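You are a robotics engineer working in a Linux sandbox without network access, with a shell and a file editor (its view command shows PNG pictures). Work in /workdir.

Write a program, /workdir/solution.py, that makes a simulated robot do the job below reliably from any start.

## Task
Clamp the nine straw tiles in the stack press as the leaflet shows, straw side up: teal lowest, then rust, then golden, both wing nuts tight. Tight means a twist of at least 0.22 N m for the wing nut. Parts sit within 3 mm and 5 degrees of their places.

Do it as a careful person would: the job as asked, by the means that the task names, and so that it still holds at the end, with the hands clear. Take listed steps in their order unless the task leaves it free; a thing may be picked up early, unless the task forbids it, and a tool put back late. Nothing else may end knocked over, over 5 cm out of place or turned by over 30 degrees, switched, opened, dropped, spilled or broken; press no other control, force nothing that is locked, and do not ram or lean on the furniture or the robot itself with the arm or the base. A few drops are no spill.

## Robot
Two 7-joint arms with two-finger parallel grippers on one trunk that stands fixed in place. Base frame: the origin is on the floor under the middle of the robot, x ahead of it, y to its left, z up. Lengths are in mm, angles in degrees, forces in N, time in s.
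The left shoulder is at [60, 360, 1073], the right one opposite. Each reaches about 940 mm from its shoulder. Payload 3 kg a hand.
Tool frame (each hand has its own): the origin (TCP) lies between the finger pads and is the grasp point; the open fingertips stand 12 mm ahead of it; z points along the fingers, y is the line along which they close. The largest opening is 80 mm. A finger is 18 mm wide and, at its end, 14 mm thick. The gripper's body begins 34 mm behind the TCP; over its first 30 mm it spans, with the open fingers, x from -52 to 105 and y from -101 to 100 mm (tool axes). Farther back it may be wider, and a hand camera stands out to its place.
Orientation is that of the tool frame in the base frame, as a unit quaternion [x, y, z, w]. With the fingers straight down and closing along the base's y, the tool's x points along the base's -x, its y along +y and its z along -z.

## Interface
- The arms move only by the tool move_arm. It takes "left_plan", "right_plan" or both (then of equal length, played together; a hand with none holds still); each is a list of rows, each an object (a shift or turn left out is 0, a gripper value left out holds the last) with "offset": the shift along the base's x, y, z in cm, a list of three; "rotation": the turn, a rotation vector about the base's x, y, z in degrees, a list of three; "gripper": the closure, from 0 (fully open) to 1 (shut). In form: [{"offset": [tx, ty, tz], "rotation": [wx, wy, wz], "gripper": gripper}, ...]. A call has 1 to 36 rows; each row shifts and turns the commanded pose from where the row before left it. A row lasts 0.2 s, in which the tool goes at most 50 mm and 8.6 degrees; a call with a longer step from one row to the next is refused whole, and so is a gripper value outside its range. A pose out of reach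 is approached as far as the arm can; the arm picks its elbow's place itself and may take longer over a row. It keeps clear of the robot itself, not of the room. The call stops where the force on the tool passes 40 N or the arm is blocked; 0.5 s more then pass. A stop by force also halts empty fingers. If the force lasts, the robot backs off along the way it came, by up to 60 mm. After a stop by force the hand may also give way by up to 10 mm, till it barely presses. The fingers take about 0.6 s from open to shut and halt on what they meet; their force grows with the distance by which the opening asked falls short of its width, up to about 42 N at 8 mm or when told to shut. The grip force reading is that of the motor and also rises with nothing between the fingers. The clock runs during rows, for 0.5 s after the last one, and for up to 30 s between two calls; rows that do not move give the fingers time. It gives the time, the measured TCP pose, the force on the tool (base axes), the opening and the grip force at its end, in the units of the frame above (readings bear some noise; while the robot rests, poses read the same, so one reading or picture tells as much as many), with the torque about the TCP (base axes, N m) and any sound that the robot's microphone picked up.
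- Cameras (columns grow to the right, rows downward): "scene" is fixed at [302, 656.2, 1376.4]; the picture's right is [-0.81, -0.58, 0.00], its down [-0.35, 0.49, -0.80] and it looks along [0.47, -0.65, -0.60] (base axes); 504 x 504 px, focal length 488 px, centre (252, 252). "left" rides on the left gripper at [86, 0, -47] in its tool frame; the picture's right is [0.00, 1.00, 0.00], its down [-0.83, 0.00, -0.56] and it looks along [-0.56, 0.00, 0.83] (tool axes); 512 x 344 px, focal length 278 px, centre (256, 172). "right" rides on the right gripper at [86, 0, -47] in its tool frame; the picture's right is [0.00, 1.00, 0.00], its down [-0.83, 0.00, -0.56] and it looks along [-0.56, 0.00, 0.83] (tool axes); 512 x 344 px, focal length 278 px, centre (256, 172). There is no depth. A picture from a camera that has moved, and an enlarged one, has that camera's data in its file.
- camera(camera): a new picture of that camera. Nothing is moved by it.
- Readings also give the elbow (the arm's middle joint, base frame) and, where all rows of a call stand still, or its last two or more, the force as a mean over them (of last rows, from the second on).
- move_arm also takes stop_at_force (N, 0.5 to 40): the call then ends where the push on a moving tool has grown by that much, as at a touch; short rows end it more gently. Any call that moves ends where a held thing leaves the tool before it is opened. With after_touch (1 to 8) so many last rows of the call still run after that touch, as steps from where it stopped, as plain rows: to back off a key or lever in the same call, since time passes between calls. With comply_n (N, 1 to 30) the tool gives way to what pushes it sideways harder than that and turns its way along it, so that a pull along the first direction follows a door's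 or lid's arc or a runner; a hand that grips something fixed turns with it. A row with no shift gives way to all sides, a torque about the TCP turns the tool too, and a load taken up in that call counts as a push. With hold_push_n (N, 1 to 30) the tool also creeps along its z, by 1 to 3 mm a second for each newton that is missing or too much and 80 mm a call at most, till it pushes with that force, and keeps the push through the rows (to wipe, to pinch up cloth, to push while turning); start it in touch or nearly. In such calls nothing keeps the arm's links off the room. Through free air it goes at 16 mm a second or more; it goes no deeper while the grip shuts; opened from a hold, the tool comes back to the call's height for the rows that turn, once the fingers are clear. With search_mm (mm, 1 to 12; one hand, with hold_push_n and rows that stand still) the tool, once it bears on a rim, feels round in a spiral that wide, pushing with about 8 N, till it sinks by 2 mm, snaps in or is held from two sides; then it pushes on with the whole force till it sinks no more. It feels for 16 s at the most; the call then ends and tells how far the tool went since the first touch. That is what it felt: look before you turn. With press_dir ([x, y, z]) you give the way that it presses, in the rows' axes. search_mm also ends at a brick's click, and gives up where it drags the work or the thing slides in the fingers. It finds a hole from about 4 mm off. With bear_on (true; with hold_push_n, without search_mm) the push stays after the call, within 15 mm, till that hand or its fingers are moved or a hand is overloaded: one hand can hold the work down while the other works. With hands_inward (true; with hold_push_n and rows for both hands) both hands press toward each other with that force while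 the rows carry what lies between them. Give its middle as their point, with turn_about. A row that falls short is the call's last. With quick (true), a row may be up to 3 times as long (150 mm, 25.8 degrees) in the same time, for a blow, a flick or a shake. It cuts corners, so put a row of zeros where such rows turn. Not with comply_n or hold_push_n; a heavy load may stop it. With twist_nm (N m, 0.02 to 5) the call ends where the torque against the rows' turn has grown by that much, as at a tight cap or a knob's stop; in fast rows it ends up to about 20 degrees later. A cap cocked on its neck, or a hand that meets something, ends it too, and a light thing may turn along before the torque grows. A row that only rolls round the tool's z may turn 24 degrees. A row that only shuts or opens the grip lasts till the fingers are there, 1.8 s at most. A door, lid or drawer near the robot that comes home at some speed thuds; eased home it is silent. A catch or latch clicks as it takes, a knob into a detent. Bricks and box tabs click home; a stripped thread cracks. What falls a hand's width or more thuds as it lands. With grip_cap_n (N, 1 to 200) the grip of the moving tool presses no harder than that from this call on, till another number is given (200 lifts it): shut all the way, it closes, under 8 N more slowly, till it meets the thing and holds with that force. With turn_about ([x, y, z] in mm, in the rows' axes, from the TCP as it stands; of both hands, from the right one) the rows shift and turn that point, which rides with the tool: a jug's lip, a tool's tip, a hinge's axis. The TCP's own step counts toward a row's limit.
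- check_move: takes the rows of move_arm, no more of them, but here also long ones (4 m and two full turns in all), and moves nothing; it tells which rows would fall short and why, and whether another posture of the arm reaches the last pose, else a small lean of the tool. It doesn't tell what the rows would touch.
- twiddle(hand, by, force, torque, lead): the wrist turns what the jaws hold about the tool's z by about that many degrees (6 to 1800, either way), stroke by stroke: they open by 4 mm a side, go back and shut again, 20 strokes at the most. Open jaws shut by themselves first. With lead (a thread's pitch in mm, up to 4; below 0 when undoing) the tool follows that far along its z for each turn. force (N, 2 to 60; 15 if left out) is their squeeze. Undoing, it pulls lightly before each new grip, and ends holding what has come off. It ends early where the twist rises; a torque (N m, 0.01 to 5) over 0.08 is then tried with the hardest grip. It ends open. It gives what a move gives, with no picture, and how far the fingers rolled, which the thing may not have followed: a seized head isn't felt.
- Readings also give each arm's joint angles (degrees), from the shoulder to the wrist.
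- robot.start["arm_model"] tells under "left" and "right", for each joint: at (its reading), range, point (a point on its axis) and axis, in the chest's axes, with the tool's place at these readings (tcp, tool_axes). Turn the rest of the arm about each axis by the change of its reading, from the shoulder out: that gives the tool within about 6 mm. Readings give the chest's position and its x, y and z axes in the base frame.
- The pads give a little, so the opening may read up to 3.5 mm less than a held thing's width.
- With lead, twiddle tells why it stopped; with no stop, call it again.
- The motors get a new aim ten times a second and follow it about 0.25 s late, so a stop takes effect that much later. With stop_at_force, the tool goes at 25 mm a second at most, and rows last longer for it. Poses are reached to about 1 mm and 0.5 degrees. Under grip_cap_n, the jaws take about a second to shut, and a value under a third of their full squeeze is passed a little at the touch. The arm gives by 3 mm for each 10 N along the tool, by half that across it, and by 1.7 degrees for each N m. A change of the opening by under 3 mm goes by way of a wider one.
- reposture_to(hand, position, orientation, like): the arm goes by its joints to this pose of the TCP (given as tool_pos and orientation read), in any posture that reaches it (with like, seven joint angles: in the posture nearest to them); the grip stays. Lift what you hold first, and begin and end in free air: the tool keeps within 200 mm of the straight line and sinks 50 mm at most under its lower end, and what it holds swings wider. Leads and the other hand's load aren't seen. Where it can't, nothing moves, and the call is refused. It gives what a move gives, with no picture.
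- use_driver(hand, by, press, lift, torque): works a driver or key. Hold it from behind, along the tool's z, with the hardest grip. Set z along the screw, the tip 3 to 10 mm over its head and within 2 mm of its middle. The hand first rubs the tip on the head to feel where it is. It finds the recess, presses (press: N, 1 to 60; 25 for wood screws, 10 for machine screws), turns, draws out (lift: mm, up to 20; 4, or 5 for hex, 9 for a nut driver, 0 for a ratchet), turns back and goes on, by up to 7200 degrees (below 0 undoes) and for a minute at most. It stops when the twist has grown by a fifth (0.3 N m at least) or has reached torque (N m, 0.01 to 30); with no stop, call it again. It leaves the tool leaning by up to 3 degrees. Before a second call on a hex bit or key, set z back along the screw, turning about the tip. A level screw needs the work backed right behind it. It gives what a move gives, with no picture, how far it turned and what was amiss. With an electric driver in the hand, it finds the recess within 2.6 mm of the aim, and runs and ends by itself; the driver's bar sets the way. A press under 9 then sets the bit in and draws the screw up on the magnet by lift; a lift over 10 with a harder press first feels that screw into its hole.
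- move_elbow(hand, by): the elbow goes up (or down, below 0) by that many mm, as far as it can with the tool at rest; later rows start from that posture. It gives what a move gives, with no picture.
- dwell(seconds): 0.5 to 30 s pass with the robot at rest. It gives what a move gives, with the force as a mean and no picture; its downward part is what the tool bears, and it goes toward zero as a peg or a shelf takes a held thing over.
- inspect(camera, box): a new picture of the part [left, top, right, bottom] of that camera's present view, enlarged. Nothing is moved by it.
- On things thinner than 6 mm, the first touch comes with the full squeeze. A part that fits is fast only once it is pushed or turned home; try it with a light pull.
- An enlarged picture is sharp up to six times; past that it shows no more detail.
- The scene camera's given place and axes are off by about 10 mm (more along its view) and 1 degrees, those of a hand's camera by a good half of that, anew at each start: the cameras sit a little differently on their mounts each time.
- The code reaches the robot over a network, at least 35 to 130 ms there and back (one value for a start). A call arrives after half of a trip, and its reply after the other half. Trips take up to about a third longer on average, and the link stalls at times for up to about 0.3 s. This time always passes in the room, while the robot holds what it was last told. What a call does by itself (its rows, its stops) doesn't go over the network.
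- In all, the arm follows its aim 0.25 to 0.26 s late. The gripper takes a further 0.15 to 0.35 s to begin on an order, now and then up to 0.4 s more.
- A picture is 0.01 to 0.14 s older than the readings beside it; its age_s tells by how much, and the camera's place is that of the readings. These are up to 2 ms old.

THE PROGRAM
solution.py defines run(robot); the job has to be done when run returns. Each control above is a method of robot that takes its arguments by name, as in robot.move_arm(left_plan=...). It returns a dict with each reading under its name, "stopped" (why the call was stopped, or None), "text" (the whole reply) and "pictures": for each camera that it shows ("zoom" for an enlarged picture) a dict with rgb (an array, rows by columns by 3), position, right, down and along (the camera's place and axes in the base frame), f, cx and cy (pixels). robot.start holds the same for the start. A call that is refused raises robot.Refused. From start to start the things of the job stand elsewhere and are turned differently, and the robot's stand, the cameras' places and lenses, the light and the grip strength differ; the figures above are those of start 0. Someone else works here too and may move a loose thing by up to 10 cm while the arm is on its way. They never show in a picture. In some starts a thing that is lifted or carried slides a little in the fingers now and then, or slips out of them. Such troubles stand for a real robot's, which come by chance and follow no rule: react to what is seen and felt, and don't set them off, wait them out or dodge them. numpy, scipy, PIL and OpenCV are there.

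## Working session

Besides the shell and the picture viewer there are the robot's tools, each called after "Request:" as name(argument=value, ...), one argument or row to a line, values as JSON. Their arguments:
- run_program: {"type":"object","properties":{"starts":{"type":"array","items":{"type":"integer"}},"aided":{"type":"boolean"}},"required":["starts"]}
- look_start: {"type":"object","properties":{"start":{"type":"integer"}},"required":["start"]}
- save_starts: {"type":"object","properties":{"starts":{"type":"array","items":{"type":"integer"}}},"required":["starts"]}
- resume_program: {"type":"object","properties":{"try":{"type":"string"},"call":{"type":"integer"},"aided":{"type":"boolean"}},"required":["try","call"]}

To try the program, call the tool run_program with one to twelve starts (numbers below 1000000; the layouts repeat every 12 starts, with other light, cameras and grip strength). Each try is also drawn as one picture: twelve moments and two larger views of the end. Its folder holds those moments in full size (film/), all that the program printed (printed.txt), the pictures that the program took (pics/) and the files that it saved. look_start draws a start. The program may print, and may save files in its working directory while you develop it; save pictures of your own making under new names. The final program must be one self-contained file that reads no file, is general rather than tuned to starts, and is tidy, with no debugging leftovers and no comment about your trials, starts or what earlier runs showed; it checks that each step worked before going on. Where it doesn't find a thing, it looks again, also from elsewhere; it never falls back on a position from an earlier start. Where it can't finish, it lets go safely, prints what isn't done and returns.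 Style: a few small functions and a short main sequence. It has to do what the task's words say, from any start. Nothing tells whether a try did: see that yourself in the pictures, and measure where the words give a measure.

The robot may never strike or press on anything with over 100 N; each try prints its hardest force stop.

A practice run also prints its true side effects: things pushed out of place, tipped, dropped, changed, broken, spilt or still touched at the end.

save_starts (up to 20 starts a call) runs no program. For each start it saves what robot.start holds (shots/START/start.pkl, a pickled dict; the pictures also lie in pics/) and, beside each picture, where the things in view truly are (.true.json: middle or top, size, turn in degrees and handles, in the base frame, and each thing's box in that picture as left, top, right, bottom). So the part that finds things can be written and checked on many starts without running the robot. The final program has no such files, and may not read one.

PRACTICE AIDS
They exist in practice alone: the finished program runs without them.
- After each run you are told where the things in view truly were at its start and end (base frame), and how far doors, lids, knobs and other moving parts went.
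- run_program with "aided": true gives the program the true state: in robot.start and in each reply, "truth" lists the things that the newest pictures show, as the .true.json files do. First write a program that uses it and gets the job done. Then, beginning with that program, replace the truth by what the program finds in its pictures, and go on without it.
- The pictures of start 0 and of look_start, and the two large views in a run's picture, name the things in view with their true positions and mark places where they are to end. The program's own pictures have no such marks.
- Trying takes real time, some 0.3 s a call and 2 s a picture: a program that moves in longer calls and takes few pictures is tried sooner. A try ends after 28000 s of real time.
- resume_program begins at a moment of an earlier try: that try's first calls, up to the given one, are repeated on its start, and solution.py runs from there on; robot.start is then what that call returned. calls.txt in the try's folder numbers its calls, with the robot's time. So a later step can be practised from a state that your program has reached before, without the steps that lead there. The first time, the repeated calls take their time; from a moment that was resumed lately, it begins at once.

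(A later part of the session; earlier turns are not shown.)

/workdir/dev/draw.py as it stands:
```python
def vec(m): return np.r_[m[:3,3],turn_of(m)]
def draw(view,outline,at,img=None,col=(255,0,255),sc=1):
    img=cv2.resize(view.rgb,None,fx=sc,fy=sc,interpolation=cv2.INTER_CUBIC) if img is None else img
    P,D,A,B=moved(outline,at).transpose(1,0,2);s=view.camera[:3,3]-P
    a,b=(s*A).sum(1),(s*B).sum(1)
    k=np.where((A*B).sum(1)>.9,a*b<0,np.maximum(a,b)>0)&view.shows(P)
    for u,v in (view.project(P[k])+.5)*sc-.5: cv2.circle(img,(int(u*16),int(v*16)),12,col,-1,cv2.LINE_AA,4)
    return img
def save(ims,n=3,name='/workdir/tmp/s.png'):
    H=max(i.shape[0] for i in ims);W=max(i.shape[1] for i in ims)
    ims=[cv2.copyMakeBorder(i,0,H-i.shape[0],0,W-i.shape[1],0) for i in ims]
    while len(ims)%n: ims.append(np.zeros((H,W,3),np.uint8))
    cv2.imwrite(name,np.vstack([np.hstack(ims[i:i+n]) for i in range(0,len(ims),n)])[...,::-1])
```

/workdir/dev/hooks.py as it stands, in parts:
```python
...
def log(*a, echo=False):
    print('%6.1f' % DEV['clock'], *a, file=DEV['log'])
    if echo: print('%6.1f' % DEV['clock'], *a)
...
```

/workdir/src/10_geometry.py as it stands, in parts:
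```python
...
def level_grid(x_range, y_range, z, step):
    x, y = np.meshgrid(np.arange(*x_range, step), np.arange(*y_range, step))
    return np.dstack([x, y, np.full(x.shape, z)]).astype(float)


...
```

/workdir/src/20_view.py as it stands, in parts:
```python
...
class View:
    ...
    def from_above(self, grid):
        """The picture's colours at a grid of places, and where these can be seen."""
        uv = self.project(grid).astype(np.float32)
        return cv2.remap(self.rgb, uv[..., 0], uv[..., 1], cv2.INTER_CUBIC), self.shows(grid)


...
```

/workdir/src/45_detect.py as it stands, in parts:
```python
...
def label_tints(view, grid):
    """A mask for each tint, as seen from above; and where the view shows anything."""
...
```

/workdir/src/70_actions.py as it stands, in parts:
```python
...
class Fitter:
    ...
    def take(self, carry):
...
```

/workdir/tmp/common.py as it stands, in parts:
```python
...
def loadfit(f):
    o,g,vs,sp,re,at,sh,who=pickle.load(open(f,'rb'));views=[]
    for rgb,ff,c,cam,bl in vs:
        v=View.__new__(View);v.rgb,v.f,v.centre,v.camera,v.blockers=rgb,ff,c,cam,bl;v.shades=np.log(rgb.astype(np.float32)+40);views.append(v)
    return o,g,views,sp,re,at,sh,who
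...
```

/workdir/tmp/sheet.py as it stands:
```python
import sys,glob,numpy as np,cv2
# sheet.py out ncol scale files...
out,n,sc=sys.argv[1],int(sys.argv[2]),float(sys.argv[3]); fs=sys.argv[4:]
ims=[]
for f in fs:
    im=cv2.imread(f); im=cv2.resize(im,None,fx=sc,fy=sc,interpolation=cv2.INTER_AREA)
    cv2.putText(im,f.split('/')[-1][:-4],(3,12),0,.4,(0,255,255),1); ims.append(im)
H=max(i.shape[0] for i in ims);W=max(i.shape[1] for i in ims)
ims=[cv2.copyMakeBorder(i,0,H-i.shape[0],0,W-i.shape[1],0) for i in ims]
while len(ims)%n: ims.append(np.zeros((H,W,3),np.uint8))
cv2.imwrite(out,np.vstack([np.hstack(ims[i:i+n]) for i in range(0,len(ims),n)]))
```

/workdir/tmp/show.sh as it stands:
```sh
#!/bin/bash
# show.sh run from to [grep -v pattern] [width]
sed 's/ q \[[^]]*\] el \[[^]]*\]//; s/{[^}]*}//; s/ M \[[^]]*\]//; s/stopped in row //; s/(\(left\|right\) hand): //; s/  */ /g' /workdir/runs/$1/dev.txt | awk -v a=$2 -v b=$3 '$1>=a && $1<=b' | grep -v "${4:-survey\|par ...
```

```bash
cd /workdir; sed -n 529p runs/023_start26/dev.txt | cut -c180-500; tmp/show.sh 023_start26 940 985; cat tmp/common.py; grep -v "^ *[0-9.]* [lr] " runs/023_start29/dev.txt | awk '$1>=1050 && $1<1420' | cut -c1-150
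```

```text
7  56 -12  63  11  62  82] el [ 344  234 1181] stopped in row 4 (left hand): the force on the tool passed its limit at 40 N (the readings are from after the stop); the commanded pose is now the mea
 940.5 l take.rise 6 [607. -88.4 800.9 -81. 0.2 0.1] w 15.9 F [-0. 0.2 -0.3] 
 947.4 l aim.go 28 [784.7 97.4 909.9 67.6 0.1 -0.1] w 15.9 F [ 0. -0.1 -0.2] 
 947.4 fit 88 check_load. change [0.7, -0.28, 0.2, 0.01, -0.38, 0.08] share 0.67 at [785.3 97.4 894.7 0.3 -0.3 45.1]
 947.4 fit 89 check_load. change [0.9, -0.22, 0.09, 0.01, -0.5, 0.05] share 0.69 at [785.4 97.6 894.6 0.3 -0.5 45.1]
 947.4 fit 90 measure_stack. change [-0.19, -0.26, 0.41, 0.0, -0.0, 0.01] share 0.93 at [770.1 -11.8 740.1 0. 0. 82.3]
 949.3 l aim.settle 4 [784.5 98.5 868.4 67.6 0.1 -0.1] w 15.9 F [ 0.5 0.1 -0.7] 
 950.5 l aim.settle 3 [785.2 97.5 868.4 67.6 0.1 -0.1] w 15.9 F [ 0.1 -0.1 -0.3] 
 951.8 l feel_in.bear_down 5 [784.5 97.9 865.3 67.4 0.3 -0.4] w 15.9 F [-1.1 0.6 0.2] 4 the force on the tool passed its limit at 40 N (the 
 951.8 short wing nut 0.8 False
 953.9 l aim.go 7 [784.4 97.2 910. 67.6 -0.1 0.1] w 15.9 F [ 0. -0.2 0.1] 
 953.9 fit 91 check_load. change [1.19, -0.36, 0.85, 0.04, -0.43, 0.11] share 0.66 at [785.4 97.5 895.5 0.1 -0.4 45.2]
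 953.9 fit 92 check_load. change [1.36, -0.3, 0.77, 0.04, -0.48, 0.08] share 0.67 at [785.5 97.6 895.4 0.1 -0.5 45.2]
 953.9 fit 93 measure_stack. change [0.34, -0.55, -0.1, 0.0, 0.0, -0.02] share 0.96 at [770.6 -11.6 740. 0. 0. 82.3]
 955.8 l aim.settle 4 [786.1 97.7 869.1 67.6 -0.1 0.1] w 15.9 F [-0.1 -0.2 -0.4] 
 957.0 l aim.settle 3 [784.8 97.7 868.2 67.6 -0.1 0.1] w 15.9 F [-0.4 -0.1 -0.5] 
 958.3 l aim.settle 3 [786.2 97.9 868. 67.6 -0.1 0.1] w 15.9 F [ 0.2 0. -0.3] 
 959.5 l aim.settle 3 [786.2 97.9 868. 67.6 -0.1 0.1] w 15.9 F [-0.1 -0.2 0. ] 
 960.8 l aim.settle 3 [784.6 97.8 868.8 67.6 -0.1 0.1] w 15.9 F [-0.2 0.2 0.1] 
 962.0 l aim.settle 3 [786. 97.8 868.8 67.6 -0.1 0.1] w 15.9 F [-0.3 0.1 -0.6] 
 967.9 l feel_in.bear_down 5 [784.7 98.2 863.7 67.6 -0. 0.3] w 15.9 F [0.1 0.1 3.2] 5 it sank and bears again, or is held from two sides; th
 967.9 short wing nut -0.7 True
 971.9 l start.roll 17 [ 784.5 97.4 863.1 -112.7 0.1 0.2] w 15.9 F [-3. 0.2 3.7] 
 974.1 l start.move 8 [ 784.5 97.4 863.1 -112.8 0.1 0.2] w 15.9 F [-0.6 -2.4 -4.4] 
 976.4 l release.set_width 4 [ 784.5 97.4 863.1 -112.7 0.1 0.2] w 55.9 F [-0.2 -0.4 -0.1] 
 978.2 l release.rise 6 [ 785.3 97.6 910.4 -112.7 0.1 0.2] w 55.9 F [-0.2 0.1 0.1] 
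 979.6 l grip.set_width 4 [ 785.4 97.6 910.4 -112.7 0.1 0.2] w 55.9 F [ 0.3 0.1 -0.3] 
import glob,pickle,json,sys,time
for f in sorted(glob.glob('/workdir/src/[0-9]*.py')): exec(compile(open(f).read(),f,'exec'))
np.set_printoptions(precision=2,suppress=True,linewidth=170)
def toolof(r,h):
    m=np.eye(4);m[:3,:3]=Rotation.from_quat(r[h+'_orientation']).as_matrix();m[:3,3]=r[h+'_tool_pos'];return m
def mkview(p,tool,width,err):
    v=View(p,[(tool,box+[[-2],[2]]) for box in fingers(width+2)]);v.camera=v.stated@err;return v
def load6(i,h,err=np.eye(4),pre='v'):
    return [mkview(p,toolof(r,h),r[h+'_width'],err) for t,hh,r,p in pickle.load(open(f'/workdir/runs/006_start{i}/log.pkl','rb')) if p is not None and hh==h and t.startswith(pre)]
def truth(i):
    T={}
    for c in ('scene','left','right'):
        for t in json.load(open(f'/workdir/shots/{i}/pics/000_{c}.true.json'))['things']: T[(t['name'],tuple(t['centre']))]=t
    for t in pickle.load(open(f'/workdir/runs/006_start{i}/truth.pkl','rb')): T[(t['name'],tuple(t['centre']))]=t
    return list(T.values())
exec(open('/workdir/dev/draw.py').read())
class FakeRobot:
    def __init__(s,i): s.start=pickle.load(open(f'/workdir/shots/{i}/start.pkl','rb'))
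def loadfit(f):
    o,g,vs,sp,re,at,sh,who=pickle.load(open(f,'rb'));views=[]
    for rgb,ff,c,cam,bl in vs:
        v=View.__new__(View);v.rgb,v.f,v.centre,v.camera,v.blockers=rgb,ff,c,cam,bl;v.shades=np.log(rgb.astype(np.float32)+40);views.append(v)
    return o,g,views,sp,re,at,sh,who
def load_bench(f):
    K={k.name:k for k in (BASE,TOPPLED,FLIPPED,*LOOSE)};T=lambda ts:[Thing(K[n],a) for n,a in ts];b=Bench()
    s,l,b.clutter,b.leaflet,hs=pickle.load(open(f,'rb'));b.stack,b.loose=T(s),T(l);return b
1062.8 NUT left yaw -90 level 102.4 w 15.9
1097.5   match 90 wing nut [684.8  -8.7 740.   -0.   -0.   65.2] 0.42
1097.5   fit 91 approach. change [5.02, 3.28, 0.0, -0.0, -0.0, -1.9] share 0.34 at [684.   -2.7 740.   -0.   -0.   63.3]
1097.5 TROUBLE the wing nut is not where it was
1144.9 SLOW 16 approach.set_width
1155.3   match 92 wing nut [685.7 -11.5 740.   -0.   -0.   61.2] 0.42
1155.3   fit 93 approach. change [-7.68, 6.12, 0.39, -0.0, -0.0, 1.7] share 0.52 at [676.6 -15.3 740.4  -0.   -0.   62.9]
1155.3 TROUBLE the wing nut is not where it was
1202.2 SLOW 15 approach.set_width
1213.8   match 94 wing nut [684.9 -10.7 740.   -0.   -0.   65.6] 0.46
1213.8   fit 95 approach. change [-7.3, 5.44, 0.18, -0.0, 0.0, 4.56] share 0.48 at [676.9 -15.  740.2  -0.   -0.   70.1]
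1213.8 TROUBLE the wing nut is not where it was
1260.8 SLOW 21 approach.set_width
1272.4   match 96 wing nut [687.5  -8.  740.   -0.   -0.   65. ] 0.38
1272.4   fit 97 approach. change [3.37, 5.4, -0.01, -0.0, -0.0, -1.91] share 0.39 at [684.1  -2.7 740.   -0.   -0.   63.1]
1272.4 TROUBLE the wing nut is not where it was
1331.3   match 98 wing nut [685.5  -7.5 740.   -0.   -0.   57.2] 0.43
1331.3   fit 99 approach. change [3.47, 3.88, 0.05, -0.0, 0.0, 0.69] share 0.31 at [684.1  -2.5 740.1  -0.   -0.   57.8]
1331.3 TROUBLE the wing nut is not where it was
1389.4   match 100 wing nut [678.4 -15.4 740.   -0.   -0.   81.1] 0.79
1389.4   fit 101 approach. change [-0.38, 2.18, 0.65, -0.0, -0.0, 1.81] share 0.75 at [676.2 -15.4 740.7   0.   -0.   82.9]
1389.4 relay wing nut left 114 [676.2 -15.4 758.7  -7.1   0.   -0. ] [630.  -30.  758.   -7.8   0.   -0. ]
```

```bash
cd /workdir; python3 tmp/sheet.py tmp/s.jpg 2 0.7 runs/023_start21/fit090.jpg runs/023_start21/fit102.jpg runs/023_start21/fit105.jpg runs/023_start21/fit088.jpg; ls runs/023_start21/fallen*
```

```text
ls: cannot access 'runs/023_start21/fallen*': No such file or directory
```

View /workdir/tmp/s.jpg

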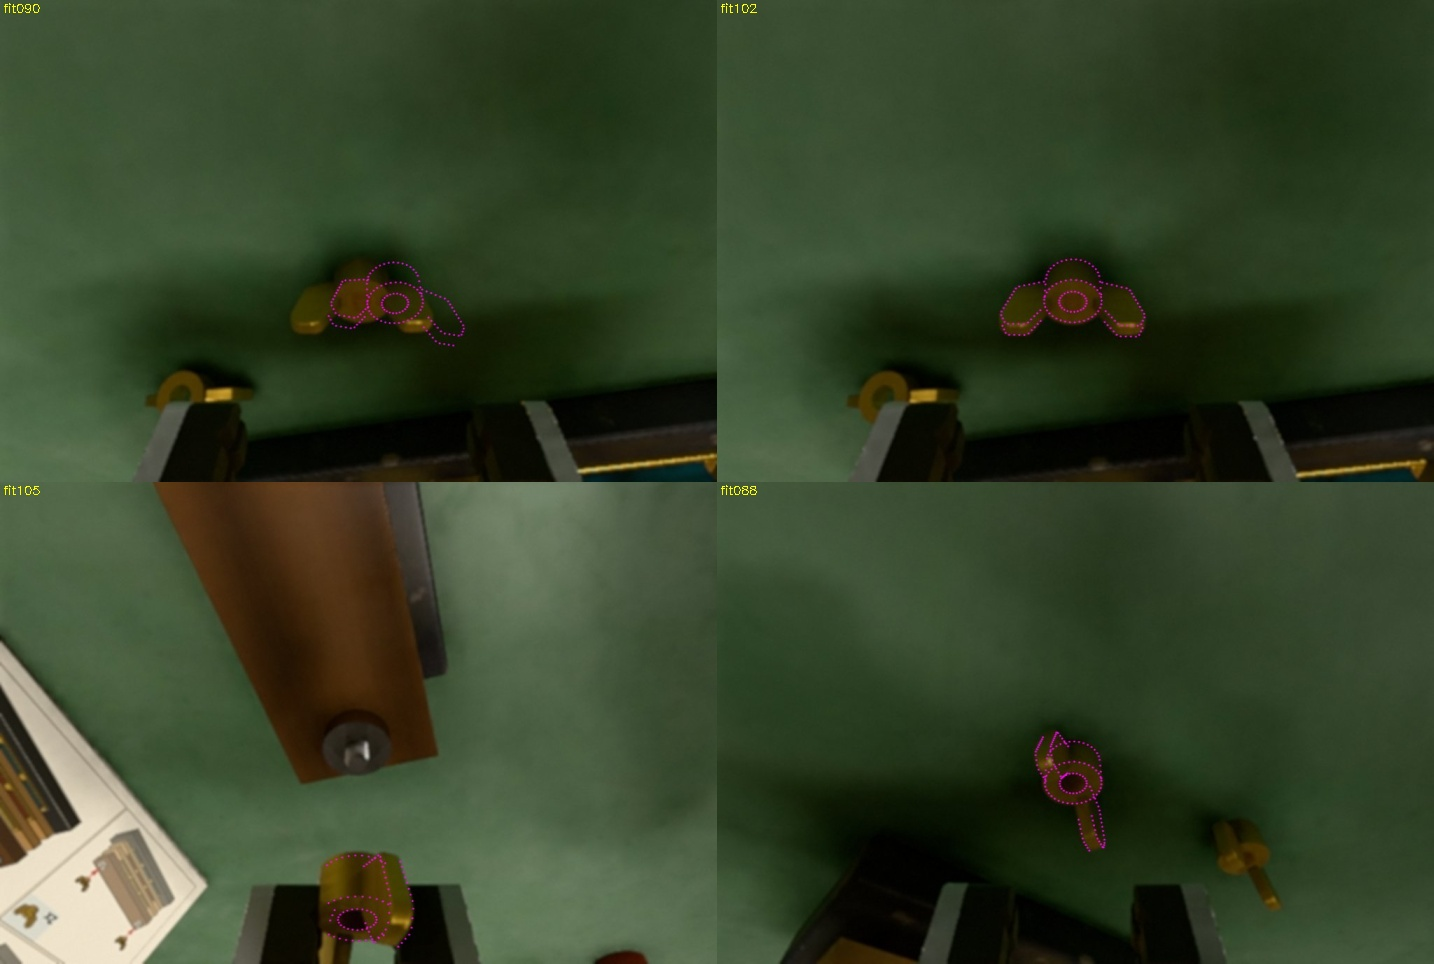

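```bash
cd /workdir; cat > tmp/b1.py <<'EOF'
exec(open('/workdir/tmp/common.py').read())
import re,collections
ims=[]
for run,n in [(21,89),(21,101),(29,90),(29,100),(21,87),(104,25)]:
    o,g,vs,sp,re_,at,sh,who=loadfit(f'runs/023_start{run}/fit{n:03d}.pkl'); v=vs[0]
    x,y,z=g[:3,3]; grid=level_grid((x-45,x+45),(y-45,y+45),z+8,0.5)
    masks,seen=label_tints(v,grid); col,_=v.from_above(grid)
    pal=dict(table=(0,90,0),shadow=(0,0,0),teal=(0,200,200),rust=(255,0,0),straw=(255,255,150),walnut=(120,60,0),grey=(128,128,128),brass=(255,200,0),plywood=(255,200,255))
    lab=np.zeros_like(col)
    for k,c in pal.items(): lab[masks[k]]=c
    ims.append(np.vstack([np.uint8(np.clip(col*2.0,0,255)),lab]))
cv2.imwrite('tmp/s.jpg',cv2.resize(np.hstack(ims),None,fx=1.3,fy=1.3)[...,::-1])
EOF
python3 tmp/b1.py; python3 - <<'EOF'
import glob,re,collections
R=collections.defaultdict(list)
for f in glob.glob('/workdir/runs/023_start*/dev.txt'):
    kind=None
    for l in open(f):
        m=re.match(r' *[\d.]+ (carry|relay) (.*?) (left|right) ',l)
        if m: kind=m.group(2).split()[-1]+' '+m.group(3)
        if ' take.move' in l or ' take.settle' in l:
            fz=float(re.search(r'F \[(.*?)\]',l).group(1).split()[2])
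            if fz>1.5 or 'stopped' in l: R[kind].append((f.split('/')[3][9:],re.findall(r'\[(.*?)\]',l.split('}')[-1])[0].split()[2],fz))
for k,v in R.items(): print(k,v)
EOF
python3 - <<'EOF'
import pickle,glob
for f in sorted(glob.glob('/workdir/runs/023_start*/state_22_0.pkl')):
    hs=pickle.load(open(f,'rb'))[4]; print(f.split('/')[3],[round(h[2][2,3],2) for h in hs], end='; ')
EOF
```

```text
washer left [('25', '753.8', 3.1), ('31', '754.5', 2.7), ('22', '754.1', 2.7), ('22', '754.', 6.1), ('22', '754.1', 1.1), ('22', '754.1', 2.2), ('26', '753.4', 2.5), ('29', '753.7', 3.4)]
tile left [('200', '761.7', -0.1)]
tile right [('200', '767.7', 0.4), ('200', '767.7', 0.3), ('200', '767.2', 0.0), ('200', '767.8', 0.0)]
bar left [('31', '756.9', 1.6), ('22', '754.3', 2.1), ('104', '772.2', 2.5), ('104', '754.3', 2.1), ('23', '753.4', 1.7)]
caul left [('22', '754.2', 2.6), ('104', '752.8', 2.2), ('23', '753.4', -0.4)]
nut left [('104', '755.3', 0.0), ('104', '754.3', 2.2), ('104', '754.3', 2.8), ('104', '754.2', 3.2), ('104', '754.2', 6.1), ('104', '754.3', 5.5)]
023_start20 [np.float64(0.6), np.float64(-0.42)]; 023_start21 [np.float64(1.69), np.float64(-0.7)]; 023_start22 [np.float64(1.87), np.float64(-0.46)]; 023_start23 [np.float64(1.02), np.float64(-0.14)]; 023_start25 [np.float64(1.53), np.float64(-0.72)]; 023_start26 [np.float64(0.99), np.float64(-1.04)]; 023_start27 [np.float64(0.92), np.float64(-0.37)]; 023_start29 [np.float64(1.42), np.float64(-0.65)]; 023_start31 [np.float64(2.3), np.float64(-0.82)]; 
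```

View /workdir/tmp/s.jpg

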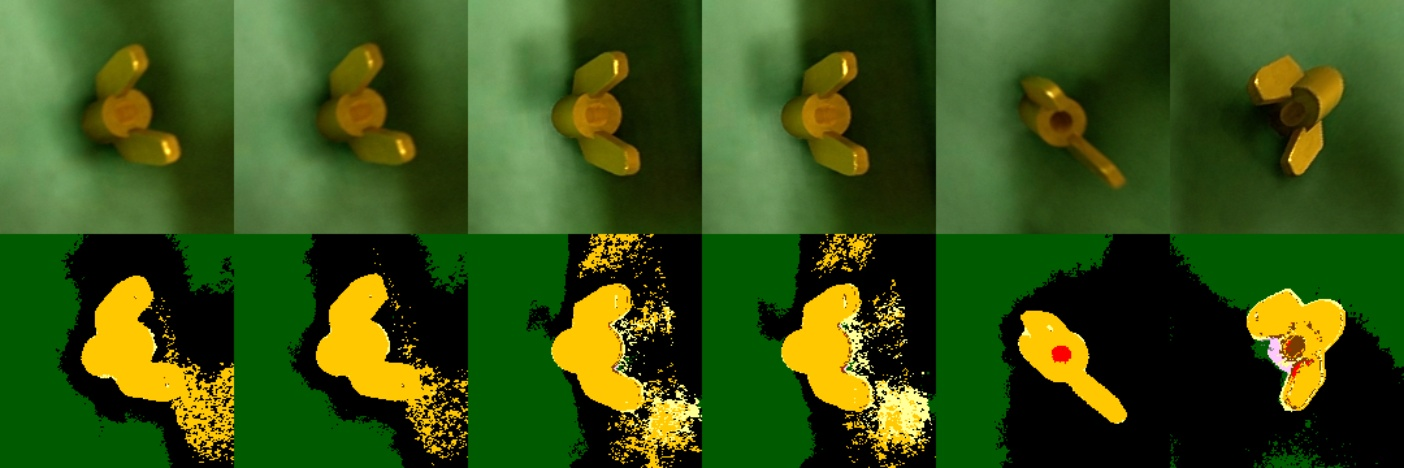

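```bash
cd /workdir; grep -v "^ *[0-9.]* [lr] " runs/023_start104/dev.txt | awk '$1>=200' | grep -v "measure_stack\|check_load" | cut -c1-150; tmp/show.sh 023_start104 745 780 xxx
```

```text
 209.2 short caul 1.5 True
 213.1   fit 12 check_placed. change [0.66, 0.13, 0.51, 0.17, -0.15, -0.08] share 0.94 at [775.6 -37.8 778.1   0.2  -0.   78.8]
 213.1 STEP 52 0
 224.8   fit 14 approach. change [-1.41, 1.13, -0.23, 0.0, 0.06, 0.24] share 1.00 at [843.6 262.3 738.9  -0.    0.   90.4]
 224.8 carry pressure bar left 19 [843.2 314.4 754.3 -89.6  10.1  -0. ] [ 785.7   12.6  807.  -101.1   10.     0. ]
 228.5 TROUBLE the fingers met something
 237.8 STEP 52 0
 256.2   fit 16 approach. change [-1.21, 1.2, -0.34, -0.01, 0.01, 0.2] share 1.00 at [820.2 322.4 738.8  -0.    0.   89.8]
 256.2 carry pressure bar left 18 [820.4 374.4 754.2 -90.2  10.   -0. ] [ 785.8   12.5  806.9 -101.1   10.    -0. ]
 266.1 TROUBLE the left hand did not get where it should (stopped in row 8 (left hand): the held thing left the tool; the commanded pose is now the me
 276.9 STEP 52 0
 295.2   fit 18 approach. change [-1.91, 1.14, -0.44, -0.0, 0.02, 0.24] share 1.00 at [826.3 332.5 738.8  -0.    0.   82.9]
 295.2 carry pressure bar left 18 [832.8 384.2 754.2 -97.1  10.   -0. ] [ 785.8   12.5  806.9 -101.2   10.    -0. ]
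 330.4 short pressure bar 1.1 True
 334.7   fit 21 check_placed. change [0.01, -0.07, 0.0, -0.0, -0.04, 0.02] share 0.97 at [776.6 -38.  792.8   0.   -0.   79. ]
 343.9   match 22 wing nut [620.9  23.  739.9  -0.   -0.   75.8] 0.88
 343.9   fit 23 approach. change [-0.21, 0.05, 0.41, -0.0, -0.0, -1.76] share 0.81 at [620.8  22.8 740.4  -0.   -0.   74.1]
 343.9 carry wing nut left 4 [620.8  22.8 755.4 -83.4   0.   -0. ] 
 353.7 GOT IT 0
 356.8 dropped 0
 383.3   match 24 toppled wing nut [591.1  43.4 740.   -0.   -0.   45.8] 0.93
 383.3 put right toppled wing nut [591.1  43.4 740.   -0.   -0.   45.8]
 396.3   match 25 toppled wing nut [592.9  41.9 740.   -0.   -0.   47.8] 0.76
 396.3 carry toppled wing nut left 9 [588.4  46.  753.9 -42.2  10.   -0. ] [586.7  47.7 753.9 -44.2  10.   -0. ]
 403.4 stand up
 436.4 put right wing nut [782.6  -4.4 810.8   0.    0.  -81. ]
 452.7   match 26 wing nut [783.   -4.3 811.2   0.   -0.  -61.6] 0.76
 452.7   fit 27 approach. change [-0.12, -0.3, 0.29, 0.01, -0.0, 0.11] share 0.75 at [782.7  -4.3 811.5   0.   -0.  -61.5]
 452.7 put right wing nut [782.7  -4.3 811.5   0.   -0.  -61.5]
 457.3   match 28 wing nut [782.5  -3.9 811.9   0.   -0.  -61.9] 0.82
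 457.3   fit 29 approach. change [-0.0, -0.16, 0.19, 0.01, 0.0, 0.21] share 0.84 at [782.4  -4.  812.1   0.   -0.  -61.7]
 457.3 carry wing nut right 11 [780.6  -5.  831.4  28.3  10.    0. ] [780.8  -5.3 830.9  28.5  10.    0. ]
 493.5   match 30 wing nut [ 601.1   -0.7  740.    -0.    -0.  -103.1] 0.91
 493.5   fit 31 approach. change [0.26, -0.2, 0.34, 0.0, -0.0, 1.58] share 0.82 at [ 600.8   -0.9  740.3    0.    -0.  -101.5]
 493.5 carry wing nut left 4 [600.8  -0.9 755.3 -79.    0.   -0. ] 
 503.2 GOT IT 1
 506.1 dropped 1
 531.7   match 32 toppled wing nut [632.5   8.4 740.    0.   -0.  -70.8] 0.90
 531.7 put right toppled wing nut [632.5   8.4 740.    0.   -0.  -70.8]
 536.1   match 33 toppled wing nut [632.5   8.5 740.    0.   -0.  -68.8] 0.94
 536.1 carry toppled wing nut right 58 [632.5   8.5 754.   81.2   0.    0. ] [632.5   8.4 754.   79.2   0.    0. ]
 561.0 put right toppled wing nut [ 599.9   -1.5  740.    -0.    -0.  -101.1]
 568.3   match 34 toppled wing nut [ 599.    -9.   740.    -0.    -0.  -111.1] 0.87
 568.3 carry toppled wing nut right 28 [604.7 -11.2 753.9 158.9  10.   -0. ] [605.8  -2.7 753.9 168.9  10.   -0. ]
 579.7 stand up
 586.4 TROUBLE the right hand did not get where it should (stopped in row 13 (right hand): the held thing left the tool; the commanded pose is now the
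 617.0   match 35 wing nut [601.6 -73.5 739.9  -0.   -0.  114.8] 0.89
 617.0   fit 36 approach. change [-0.02, -0.24, 0.33, 0.0, 0.0, 1.49] share 0.83 at [601.8 -73.4 740.3  -0.   -0.  116.3]
 617.0 carry wing nut left 4 [601.8 -73.4 755.3 -86.2   0.   -0. ] 
 626.8 GOT IT 2
 629.9 dropped 2
 663.6   match 37 wing nut [601.4 -68.1 739.9  -0.   -0.  121.5] 0.90
 663.6   fit 38 approach. change [-0.04, -0.15, 0.27, 0.01, -0.0, 1.56] share 0.80 at [601.5 -68.1 740.2  -0.   -0.  123.1]
 663.6 carry wing nut left 4 [601.5 -68.1 755.2 -79.4   0.   -0. ] 
 672.2 GOT IT 3
 674.9 dropped 3
 708.8   match 39 toppled wing nut [629.9 -42.8 739.9  -0.   -0.  -28.8] 0.74
 708.8 put right toppled wing nut [629.9 -42.8 739.9  -0.   -0.  -28.8]
 713.8   match 40 toppled wing nut [628.9 -42.9 739.9  -0.   -0.  -30.8] 0.81
 713.8 carry toppled wing nut left 58 [628.9 -42.9 753.9 -60.8   0.    0. ] [629.9 -42.8 753.9 -58.8   0.    0. ]
 735.5 put right toppled wing nut [600.7 119.8 740.    0.    0.   78.8]
 741.0   match 41 toppled wing nut [593.9 118.  740.    0.    0.   16.8] 0.88
 741.0 put right toppled wing nut [593.9 118.  740.    0.    0.   16.8]
 747.0   match 42 toppled wing nut [593.6 118.2 740.    0.    0.   14.8] 0.87
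 747.0 carry toppled wing nut left 8 [592.1 124.1 753.9 -75.2  10.   -0. ] [592.2 123.8 753.9 -73.2  10.   -0. ]
 761.5 stand up
 772.2 TROUBLE the left hand did not get where it should (None)
 772.2 TROUBLE there is no room for the wing nut
 772.2 TROUBLE there is no room for the wing nut
 772.2 TROUBLE there is no room for the wing nut
 772.2 TROUBLE there is no room for the wing nut
 772.2 TROUBLE there is no room for the wing nut
 772.2 TROUBLE there is no room for the wing nut
 772.2 TROUBLE there is no room for the wing nut
 772.2 TROUBLE there is no room for the wing nut
 772.2 GAVE UP
 747.0 l approach.go 14 [592.6 123.6 799. -73.1 10.1 0.3] w 51.1 F [ 0.3 0.4 -0.2] 
 747.0 match 42 toppled wing nut [593.6 118.2 740. 0. 0. 14.8] 0.87
 747.0 carry toppled wing nut left 8 [592.1 124.1 753.9 -75.2 10. -0. ] [592.2 123.8 753.9 -73.2 10. -0. ]
 749.0 l take.settle 3 [592. 124.5 776. -75. 10. -0.2] w 51.1 F [ 0.3 -0.1 -0.5] 
 751.1 l take.move 7 [592.2 122.1 754.3 -75.5 10. -0.2] w 51.1 F [0. 0.3 0.1] 
 752.2 l take.settle 3 [591.6 123.3 754.3 -75.4 10.1 -0.1] w 51.1 F [ 0.5 -1.8 2.2] 
 753.4 l take.settle 3 [592. 125.1 754.3 -75.5 10. -0. ] w 51.1 F [ 0.1 -0.9 0.7] 
 754.6 l take.settle 3 [592. 125.1 754.3 -75.5 10. -0. ] w 51.1 F [-0.4 -0.2 2.8] 
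 755.7 l take.settle 3 [592.1 125. 754.2 -75.5 9.9 0. ] w 51.2 F [-1.4 2. 3.2] 
 756.9 l take.settle 3 [593. 124.7 754.2 -75.6 9.9 0. ] w 50.9 F [-2.1 4.3 6.1] 
 758.0 l take.settle 3 [592.4 124. 754.3 -75.6 9.9 0. ] w 51.1 F [-0.2 4.6 5.5] 
 759.8 l take.set_width 4 [592.3 123.1 754.3 -75.7 9.6 -0. ] w 40.0 F [-0.1 2.2 5.3] 
 761.5 l take.rise 6 [590.7 122.2 797.1 -75.6 9.7 -0. ] w 40.0 F [-0.1 0. -0.1] 
 761.5 stand up
 767.2 l stand_up.go 19 [ 772.3 5.8 940.1 -170.8 0.2 -0.1] w 40.0 F [ 0. 0.7 -0. ] 
 768.5 l stand_up.go 3 [ 778. -0.6 939.8 -170.9 0.1 -0.3] w 40.0 F [0. 0.8 0.7] 
 769.2 l stand_up.go 3 [ 777.1 -1.6 940.2 -170.9 0.1 -0.1] w 40.0 F [-0.2 -0.3 0. ] 
 770.0 l stand_up.go 3 [ 777.4 -1.2 938.9 -170.9 0.2 -0.1] w 40.0 F [ 0.5 0.1 -0.6] 
 770.8 l stand_up.go 3 [ 777.5 -1.2 938.9 -170.9 0.2 -0.1] w 40.0 F [-0.4 0. -0.2] 
 771.5 l stand_up.go 3 [ 777.2 -1.3 938.7 -170.9 0.2 -0.1] w 40.0 F [-0.4 -0.1 -0.6] 
 772.2 l stand_up.go 3 [ 777.2 -1.2 939.4 -170.9 0.2 -0.1] w 40.0 F [-0.3 0.5 -0.1] 
 772.2 TROUBLE the left hand did not get where it should (None)
 772.2 TROUBLE there is no room for the wing nut
 772.2 TROUBLE there is no room for the wing nut
 772.2 TROUBLE there is no room for the wing nut
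 772.2 TROUBLE there is no room for the wing nut
 772.2 TROUBLE there is no room for the wing nut
 772.2 TROUBLE there is no room for the wing nut
 772.2 TROUBLE there is no room for the wing nut
 772.2 TROUBLE there is no room for the wing nut
 772.2 GAVE UP
```

```bash
cd /workdir; grep -v "^ *[0-9.]* [lr] " runs/023_start206/dev.txt | awk '$1>=100' | grep -v "measure_stack\|check_load" | cut -c1-150; tmp/show.sh 023_start206 835 860 xxx;  grep -v "^ *[0-9.]* [lr] " runs/023_start200/dev.txt | awk '$1>=1130' | grep -v "measure_stack\|check_load" | cut -c1-150 | head -20
```

```text
 117.9   fit 3 approach. change [-0.28, 0.37, -0.3, -0.0, 0.01, 0.33] share 0.95 at [ 649.  -173.9  739.7   -0.     0.    62.8]
 117.9 carry teal tile right 4 [ 649.  -173.9  755.2   62.8   -0.     0. ] 
 130.7 turn over
 245.8   fit 4 calibrate. change [0.05, 0.33, 0.36, -0.02, 0.01, -0.0] share 0.89 at [770.2 -11.5 739.2  -0.1   0.   82.1]
 331.2 FALLEN? teal tile 5
 331.2 put right upturned tile [ 602.1 -177.3  741.    -4.9   -4.2   81.6]
 361.7   fit 6 approach. change [0.15, 0.99, -1.66, 5.62, 0.47, 0.17] share 1.00 at [ 601.3 -177.   739.3   -0.6    0.2   81.8]
 361.7 carry upturned tile left -42 [ 601.2 -176.9  754.8  -98.2    0.5   -0.3] [ 600.5 -177.   756.4  -98.4    0.    -6. ]
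 369.7 turn over
 436.5 CLEARED teal tile flip
 449.2   fit 7 approach. change [0.44, 1.03, -0.46, -0.01, 0.01, 0.27] share 0.87 at [ 823.7 -316.   739.5   -0.     0.    59.2]
 449.2 carry rust tile right 4 [ 823.7 -316.   755.    59.2   -0.     0. ] 
 464.5 dropped rust tile base [758.2 -40.7]
 503.8   fit 8 calibrate. change [-0.1, 0.86, 0.79, -0.01, 0.06, -0.13] share 0.87 at [770.2 -12.  740.3  -0.    0.1  82.1]
 578.2 FALLEN? rust tile 9
 578.2 put right rust tile [758.7 -41.3 764.8  -0.   -3.6  60.2]
 603.8   fit 10 approach. change [-0.25, 0.1, 0.86, 1.02, 2.73, -0.6] share 0.96 at [758.4 -41.5 765.7  -0.5  -0.6  59.6]
 603.8 carry rust tile right 8 [758.2 -41.4 781.2  59.6   0.2   0.7] [757.9 -41.8 780.3  60.2   2.9   1.7]
 627.4 CLEARED rust tile base
 633.9   fit 11 approach. change [0.17, 0.14, 0.68, -0.01, -0.02, 0.74] share 0.99 at [ 608.2 -267.7  740.9   -0.    -0.    55.4]
 633.9 carry golden tile right 4 [ 608.2 -267.7  756.4   55.4    0.     0. ] 
 647.7 dropped golden tile tile [ 768.6 -224.4]
 686.1   fit 12 calibrate. change [0.11, 0.84, 0.72, -0.01, 0.06, -0.13] share 0.91 at [770.2 -11.9 740.2  -0.    0.1  82. ]
 764.1 FALLEN? golden tile 13
 764.1 put right upturned tile [ 800.8 -241.8  741.3   -2.7   -2.9   78.5]
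 791.0   fit 14 approach. change [-0.32, 0.49, -0.35, 3.28, 1.19, -0.36] share 0.98 at [ 800.3 -242.   740.9   -0.7    0.4   78.1]
 791.0 carry upturned tile right -40 [ 800.2 -241.8  756.4  -11.9    0.3    0.7] [ 799.8 -241.7  756.7  -11.5    3.6   -0.5]
 800.2 turn over
 852.8 TROUBLE there is no room for the upturned tile
 852.8 TROUBLE there is no room for the upturned tile
 852.8 TROUBLE there is no room for the upturned tile
 852.8 TROUBLE there is no room for the upturned tile
 852.8 TROUBLE there is no room for the upturned tile
 852.8 TROUBLE there is no room for the upturned tile
 852.8 TROUBLE there is no room for the upturned tile
 852.8 TROUBLE there is no room for the upturned tile
 852.8 TROUBLE there is no room for the upturned tile
 852.8 GAVE UP
 835.5 l turn_over.settle 3 [641. 10.4 999.5 0.6 -45.3 89.5] w 69.9 F [-0. 0.3 0.1] 
 836.7 l turn_over.settle 3 [639.9 10. 999.8 0.6 -45.3 89.5] w 69.9 F [-0.1 -0.1 -0.2] 
 838.5 l turn_over.set_width 4 [ 640.3 10. 1000. 0.6 -44.9 89.5] w 47.0 F [ 0.3 -0. 1. ] 
 840.3 r turn_over.set_width 4 [ 640. -11.6 1000.2 -0. 45.3 -90.1] w 69.5 F [ 0.2 -0.1 -0.6] 
 841.9 r turn_over.settle 5 [639. -69.9 999.8 0.2 44.8 -89.7] w 69.5 F [-0.3 -0.1 -0. ] 
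 846.0 r turn_over.settle 17 [ 619.1 -250.8 1000.3 -0.1 -0. -0.3] w 69.5 F [-0.2 -0.5 -0. ] 
 847.5 l turn_over.settle 5 [ 639.7 72.7 1000.2 -0.2 -45.2 90.3] w 47.0 F [-0.3 0.3 0.1] 
 851.6 l turn_over.settle 17 [620.7 248. 999. -0.2 0.3 0.3] w 47.0 F [0.2 0.4 0.2] 
 852.8 l turn_over.settle 3 [619.9 249.5 999.9 -0.2 0.1 -0.2] w 47.0 F [ 0. -0.3 0.5] 
 852.8 TROUBLE there is no room for the upturned tile
 852.8 TROUBLE there is no room for the upturned tile
 852.8 TROUBLE there is no room for the upturned tile
 852.8 TROUBLE there is no room for the upturned tile
 852.8 TROUBLE there is no room for the upturned tile
 852.8 TROUBLE there is no room for the upturned tile
 852.8 TROUBLE there is no room for the upturned tile
 852.8 TROUBLE there is no room for the upturned tile
 852.8 TROUBLE there is no room for the upturned tile
 852.8 GAVE UP
1138.5 CLEARED caul plank
1159.0   fit 21 approach. change [0.43, -0.56, -0.36, -0.0, 0.01, 0.06] share 1.00 at [ 600.3 -148.9  739.3   -0.     0.    78.6]
1159.0 carry rust tile right 4 [ 600.3 -148.9  754.8   78.6   -0.     0. ] 
1170.8 dropped rust tile tile [ 739.2 -207.4]
1210.5   fit 22 calibrate. change [0.03, -0.21, -0.2, -0.03, -0.05, 0.01] share 0.92 at [776.  -36.8 740.3   0.   -0.1  78.8]
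1288.4 FALLEN? rust tile 23
1288.4 put right rust tile [ 727.6 -194.4  749.5  -18.4  -14.7   72.4]
1321.0   fit 24 approach. change [-0.22, 0.04, -0.65, -0.26, 0.86, 0.03] share 0.89 at [ 727.7 -194.6  748.8  -19.1  -14.1   72.2]
1321.0 carry rust tile right 9 [ 720.7 -197.7  763.2   73.2   -0.1   22.2] [ 720.6 -197.7  763.8   73.5    0.7   21.9]
1325.4 TROUBLE the fingers met something
1364.3   fit 25 calibrate. change [-0.23, 0.85, 0.86, -0.0, 0.04, -0.05] share 0.91 at [775.8 -36.7 740.7  -0.    0.   78.9]
1439.5 FALLEN? rust tile 26
1439.5 put right rust tile [ 728.5 -194.6  748.8  -18.5  -14.4   72.4]
1472.7   fit 27 approach. change [0.79, 1.02, -0.65, -0.31, 0.64, -0.03] share 0.89 at [ 728.  -193.6  747.9  -19.2  -14.1   72.2]
1472.7 carry rust tile right 9 [ 721.8 -192.8  762.9   75.1    4.5   22.3] [ 722.3 -194.   763.9   75.3    5.1   22. ]
1477.0 TROUBLE the fingers met something
1516.0   fit 28 calibrate. change [-0.26, 0.72, 1.01, -0.0, 0.04, -0.01] share 0.91 at [775.8 -36.7 740.7  -0.    0.   78.9]
1593.3 FALLEN? rust tile 29
1593.3 put right rust tile [ 728.6 -194.4  748.3  -18.3  -14.5   72.5]
1625.7   fit 30 approach. change [0.58, 0.33, -0.21, -0.18, 0.95, -0.07] share 0.88 at [ 728.6 -193.8  748.   -19.1  -13.8   72.3]
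```

```bash
cd /workdir
cat > tmp/b2.py <<'EOF'
exec(open('/workdir/tmp/common.py').read())
for run,n,pts in [(21,89,[(150,140),(160,170),(90,95),(135,120)]),(29,90,[(140,140),(15,130),(90,95),(130,110)])]:
    o,g,vs,sp,re_,at,sh,who=loadfit(f'runs/023_start{run}/fit{n:03d}.pkl'); v=vs[0]
    x,y,z=g[:3,3]; grid=level_grid((x-45,x+45),(y-45,y+45),z+8,0.5)
    def tint_of(colours):
        logs = np.log(colours + 8.0)
        return np.stack([logs[..., 0] - logs[..., 1], logs[..., 2] - logs[..., 1], logs[..., 1]], -1)
    pixels = tint_of(v.rgb[::4, ::4]).reshape(-1, 3); green = pixels[(pixels[:, :2] < -0.07).all(1)]
    table = np.median(green[green[:, 2] >= np.median(green[:, 2])], 0)
    col,_=v.from_above(grid); t=tint_of(col)-table
    for r,c in pts: print(run,col[r-3:r+4,c-3:c+4].mean((0,1)),t[r-3:r+4,c-3:c+4].mean((0,1)),t[r-3:r+4,c-3:c+4].std((0,1)))
EOF
python3 tmp/b2.py; ls start0/pics
```

```text
21 [21.86 31.84  4.59] [-0.02 -0.74 -0.81] [0.03 0.05 0.06]
21 [17.71 27.08  2.22] [-0.04 -0.82 -0.93] [0.02 0.06 0.02]
21 [72.16 43.06  0.16] [ 0.72 -1.42 -0.56] [0.02 0.05 0.03]
21 [28.   43.08 12.55] [-0.08 -0.5  -0.56] [0.02 0.06 0.04]
29 [13.47 18.37  0.96] [ 0.08 -0.66 -1.23] [0.04 0.06 0.03]
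29 [13.63 20.76  1.27] [-0.   -0.72 -1.14] [0.03 0.06 0.02]
29 [75.35 45.82  0.51] [ 0.72 -1.43 -0.51] [0.01 0.07 0.03]
29 [48.86 49.12  2.45] [ 0.25 -1.28 -0.49] [0.11 0.33 0.29]
000_left.json
000_left.png
000_right.json
000_right.png
000_scene.json
000_scene.png
```

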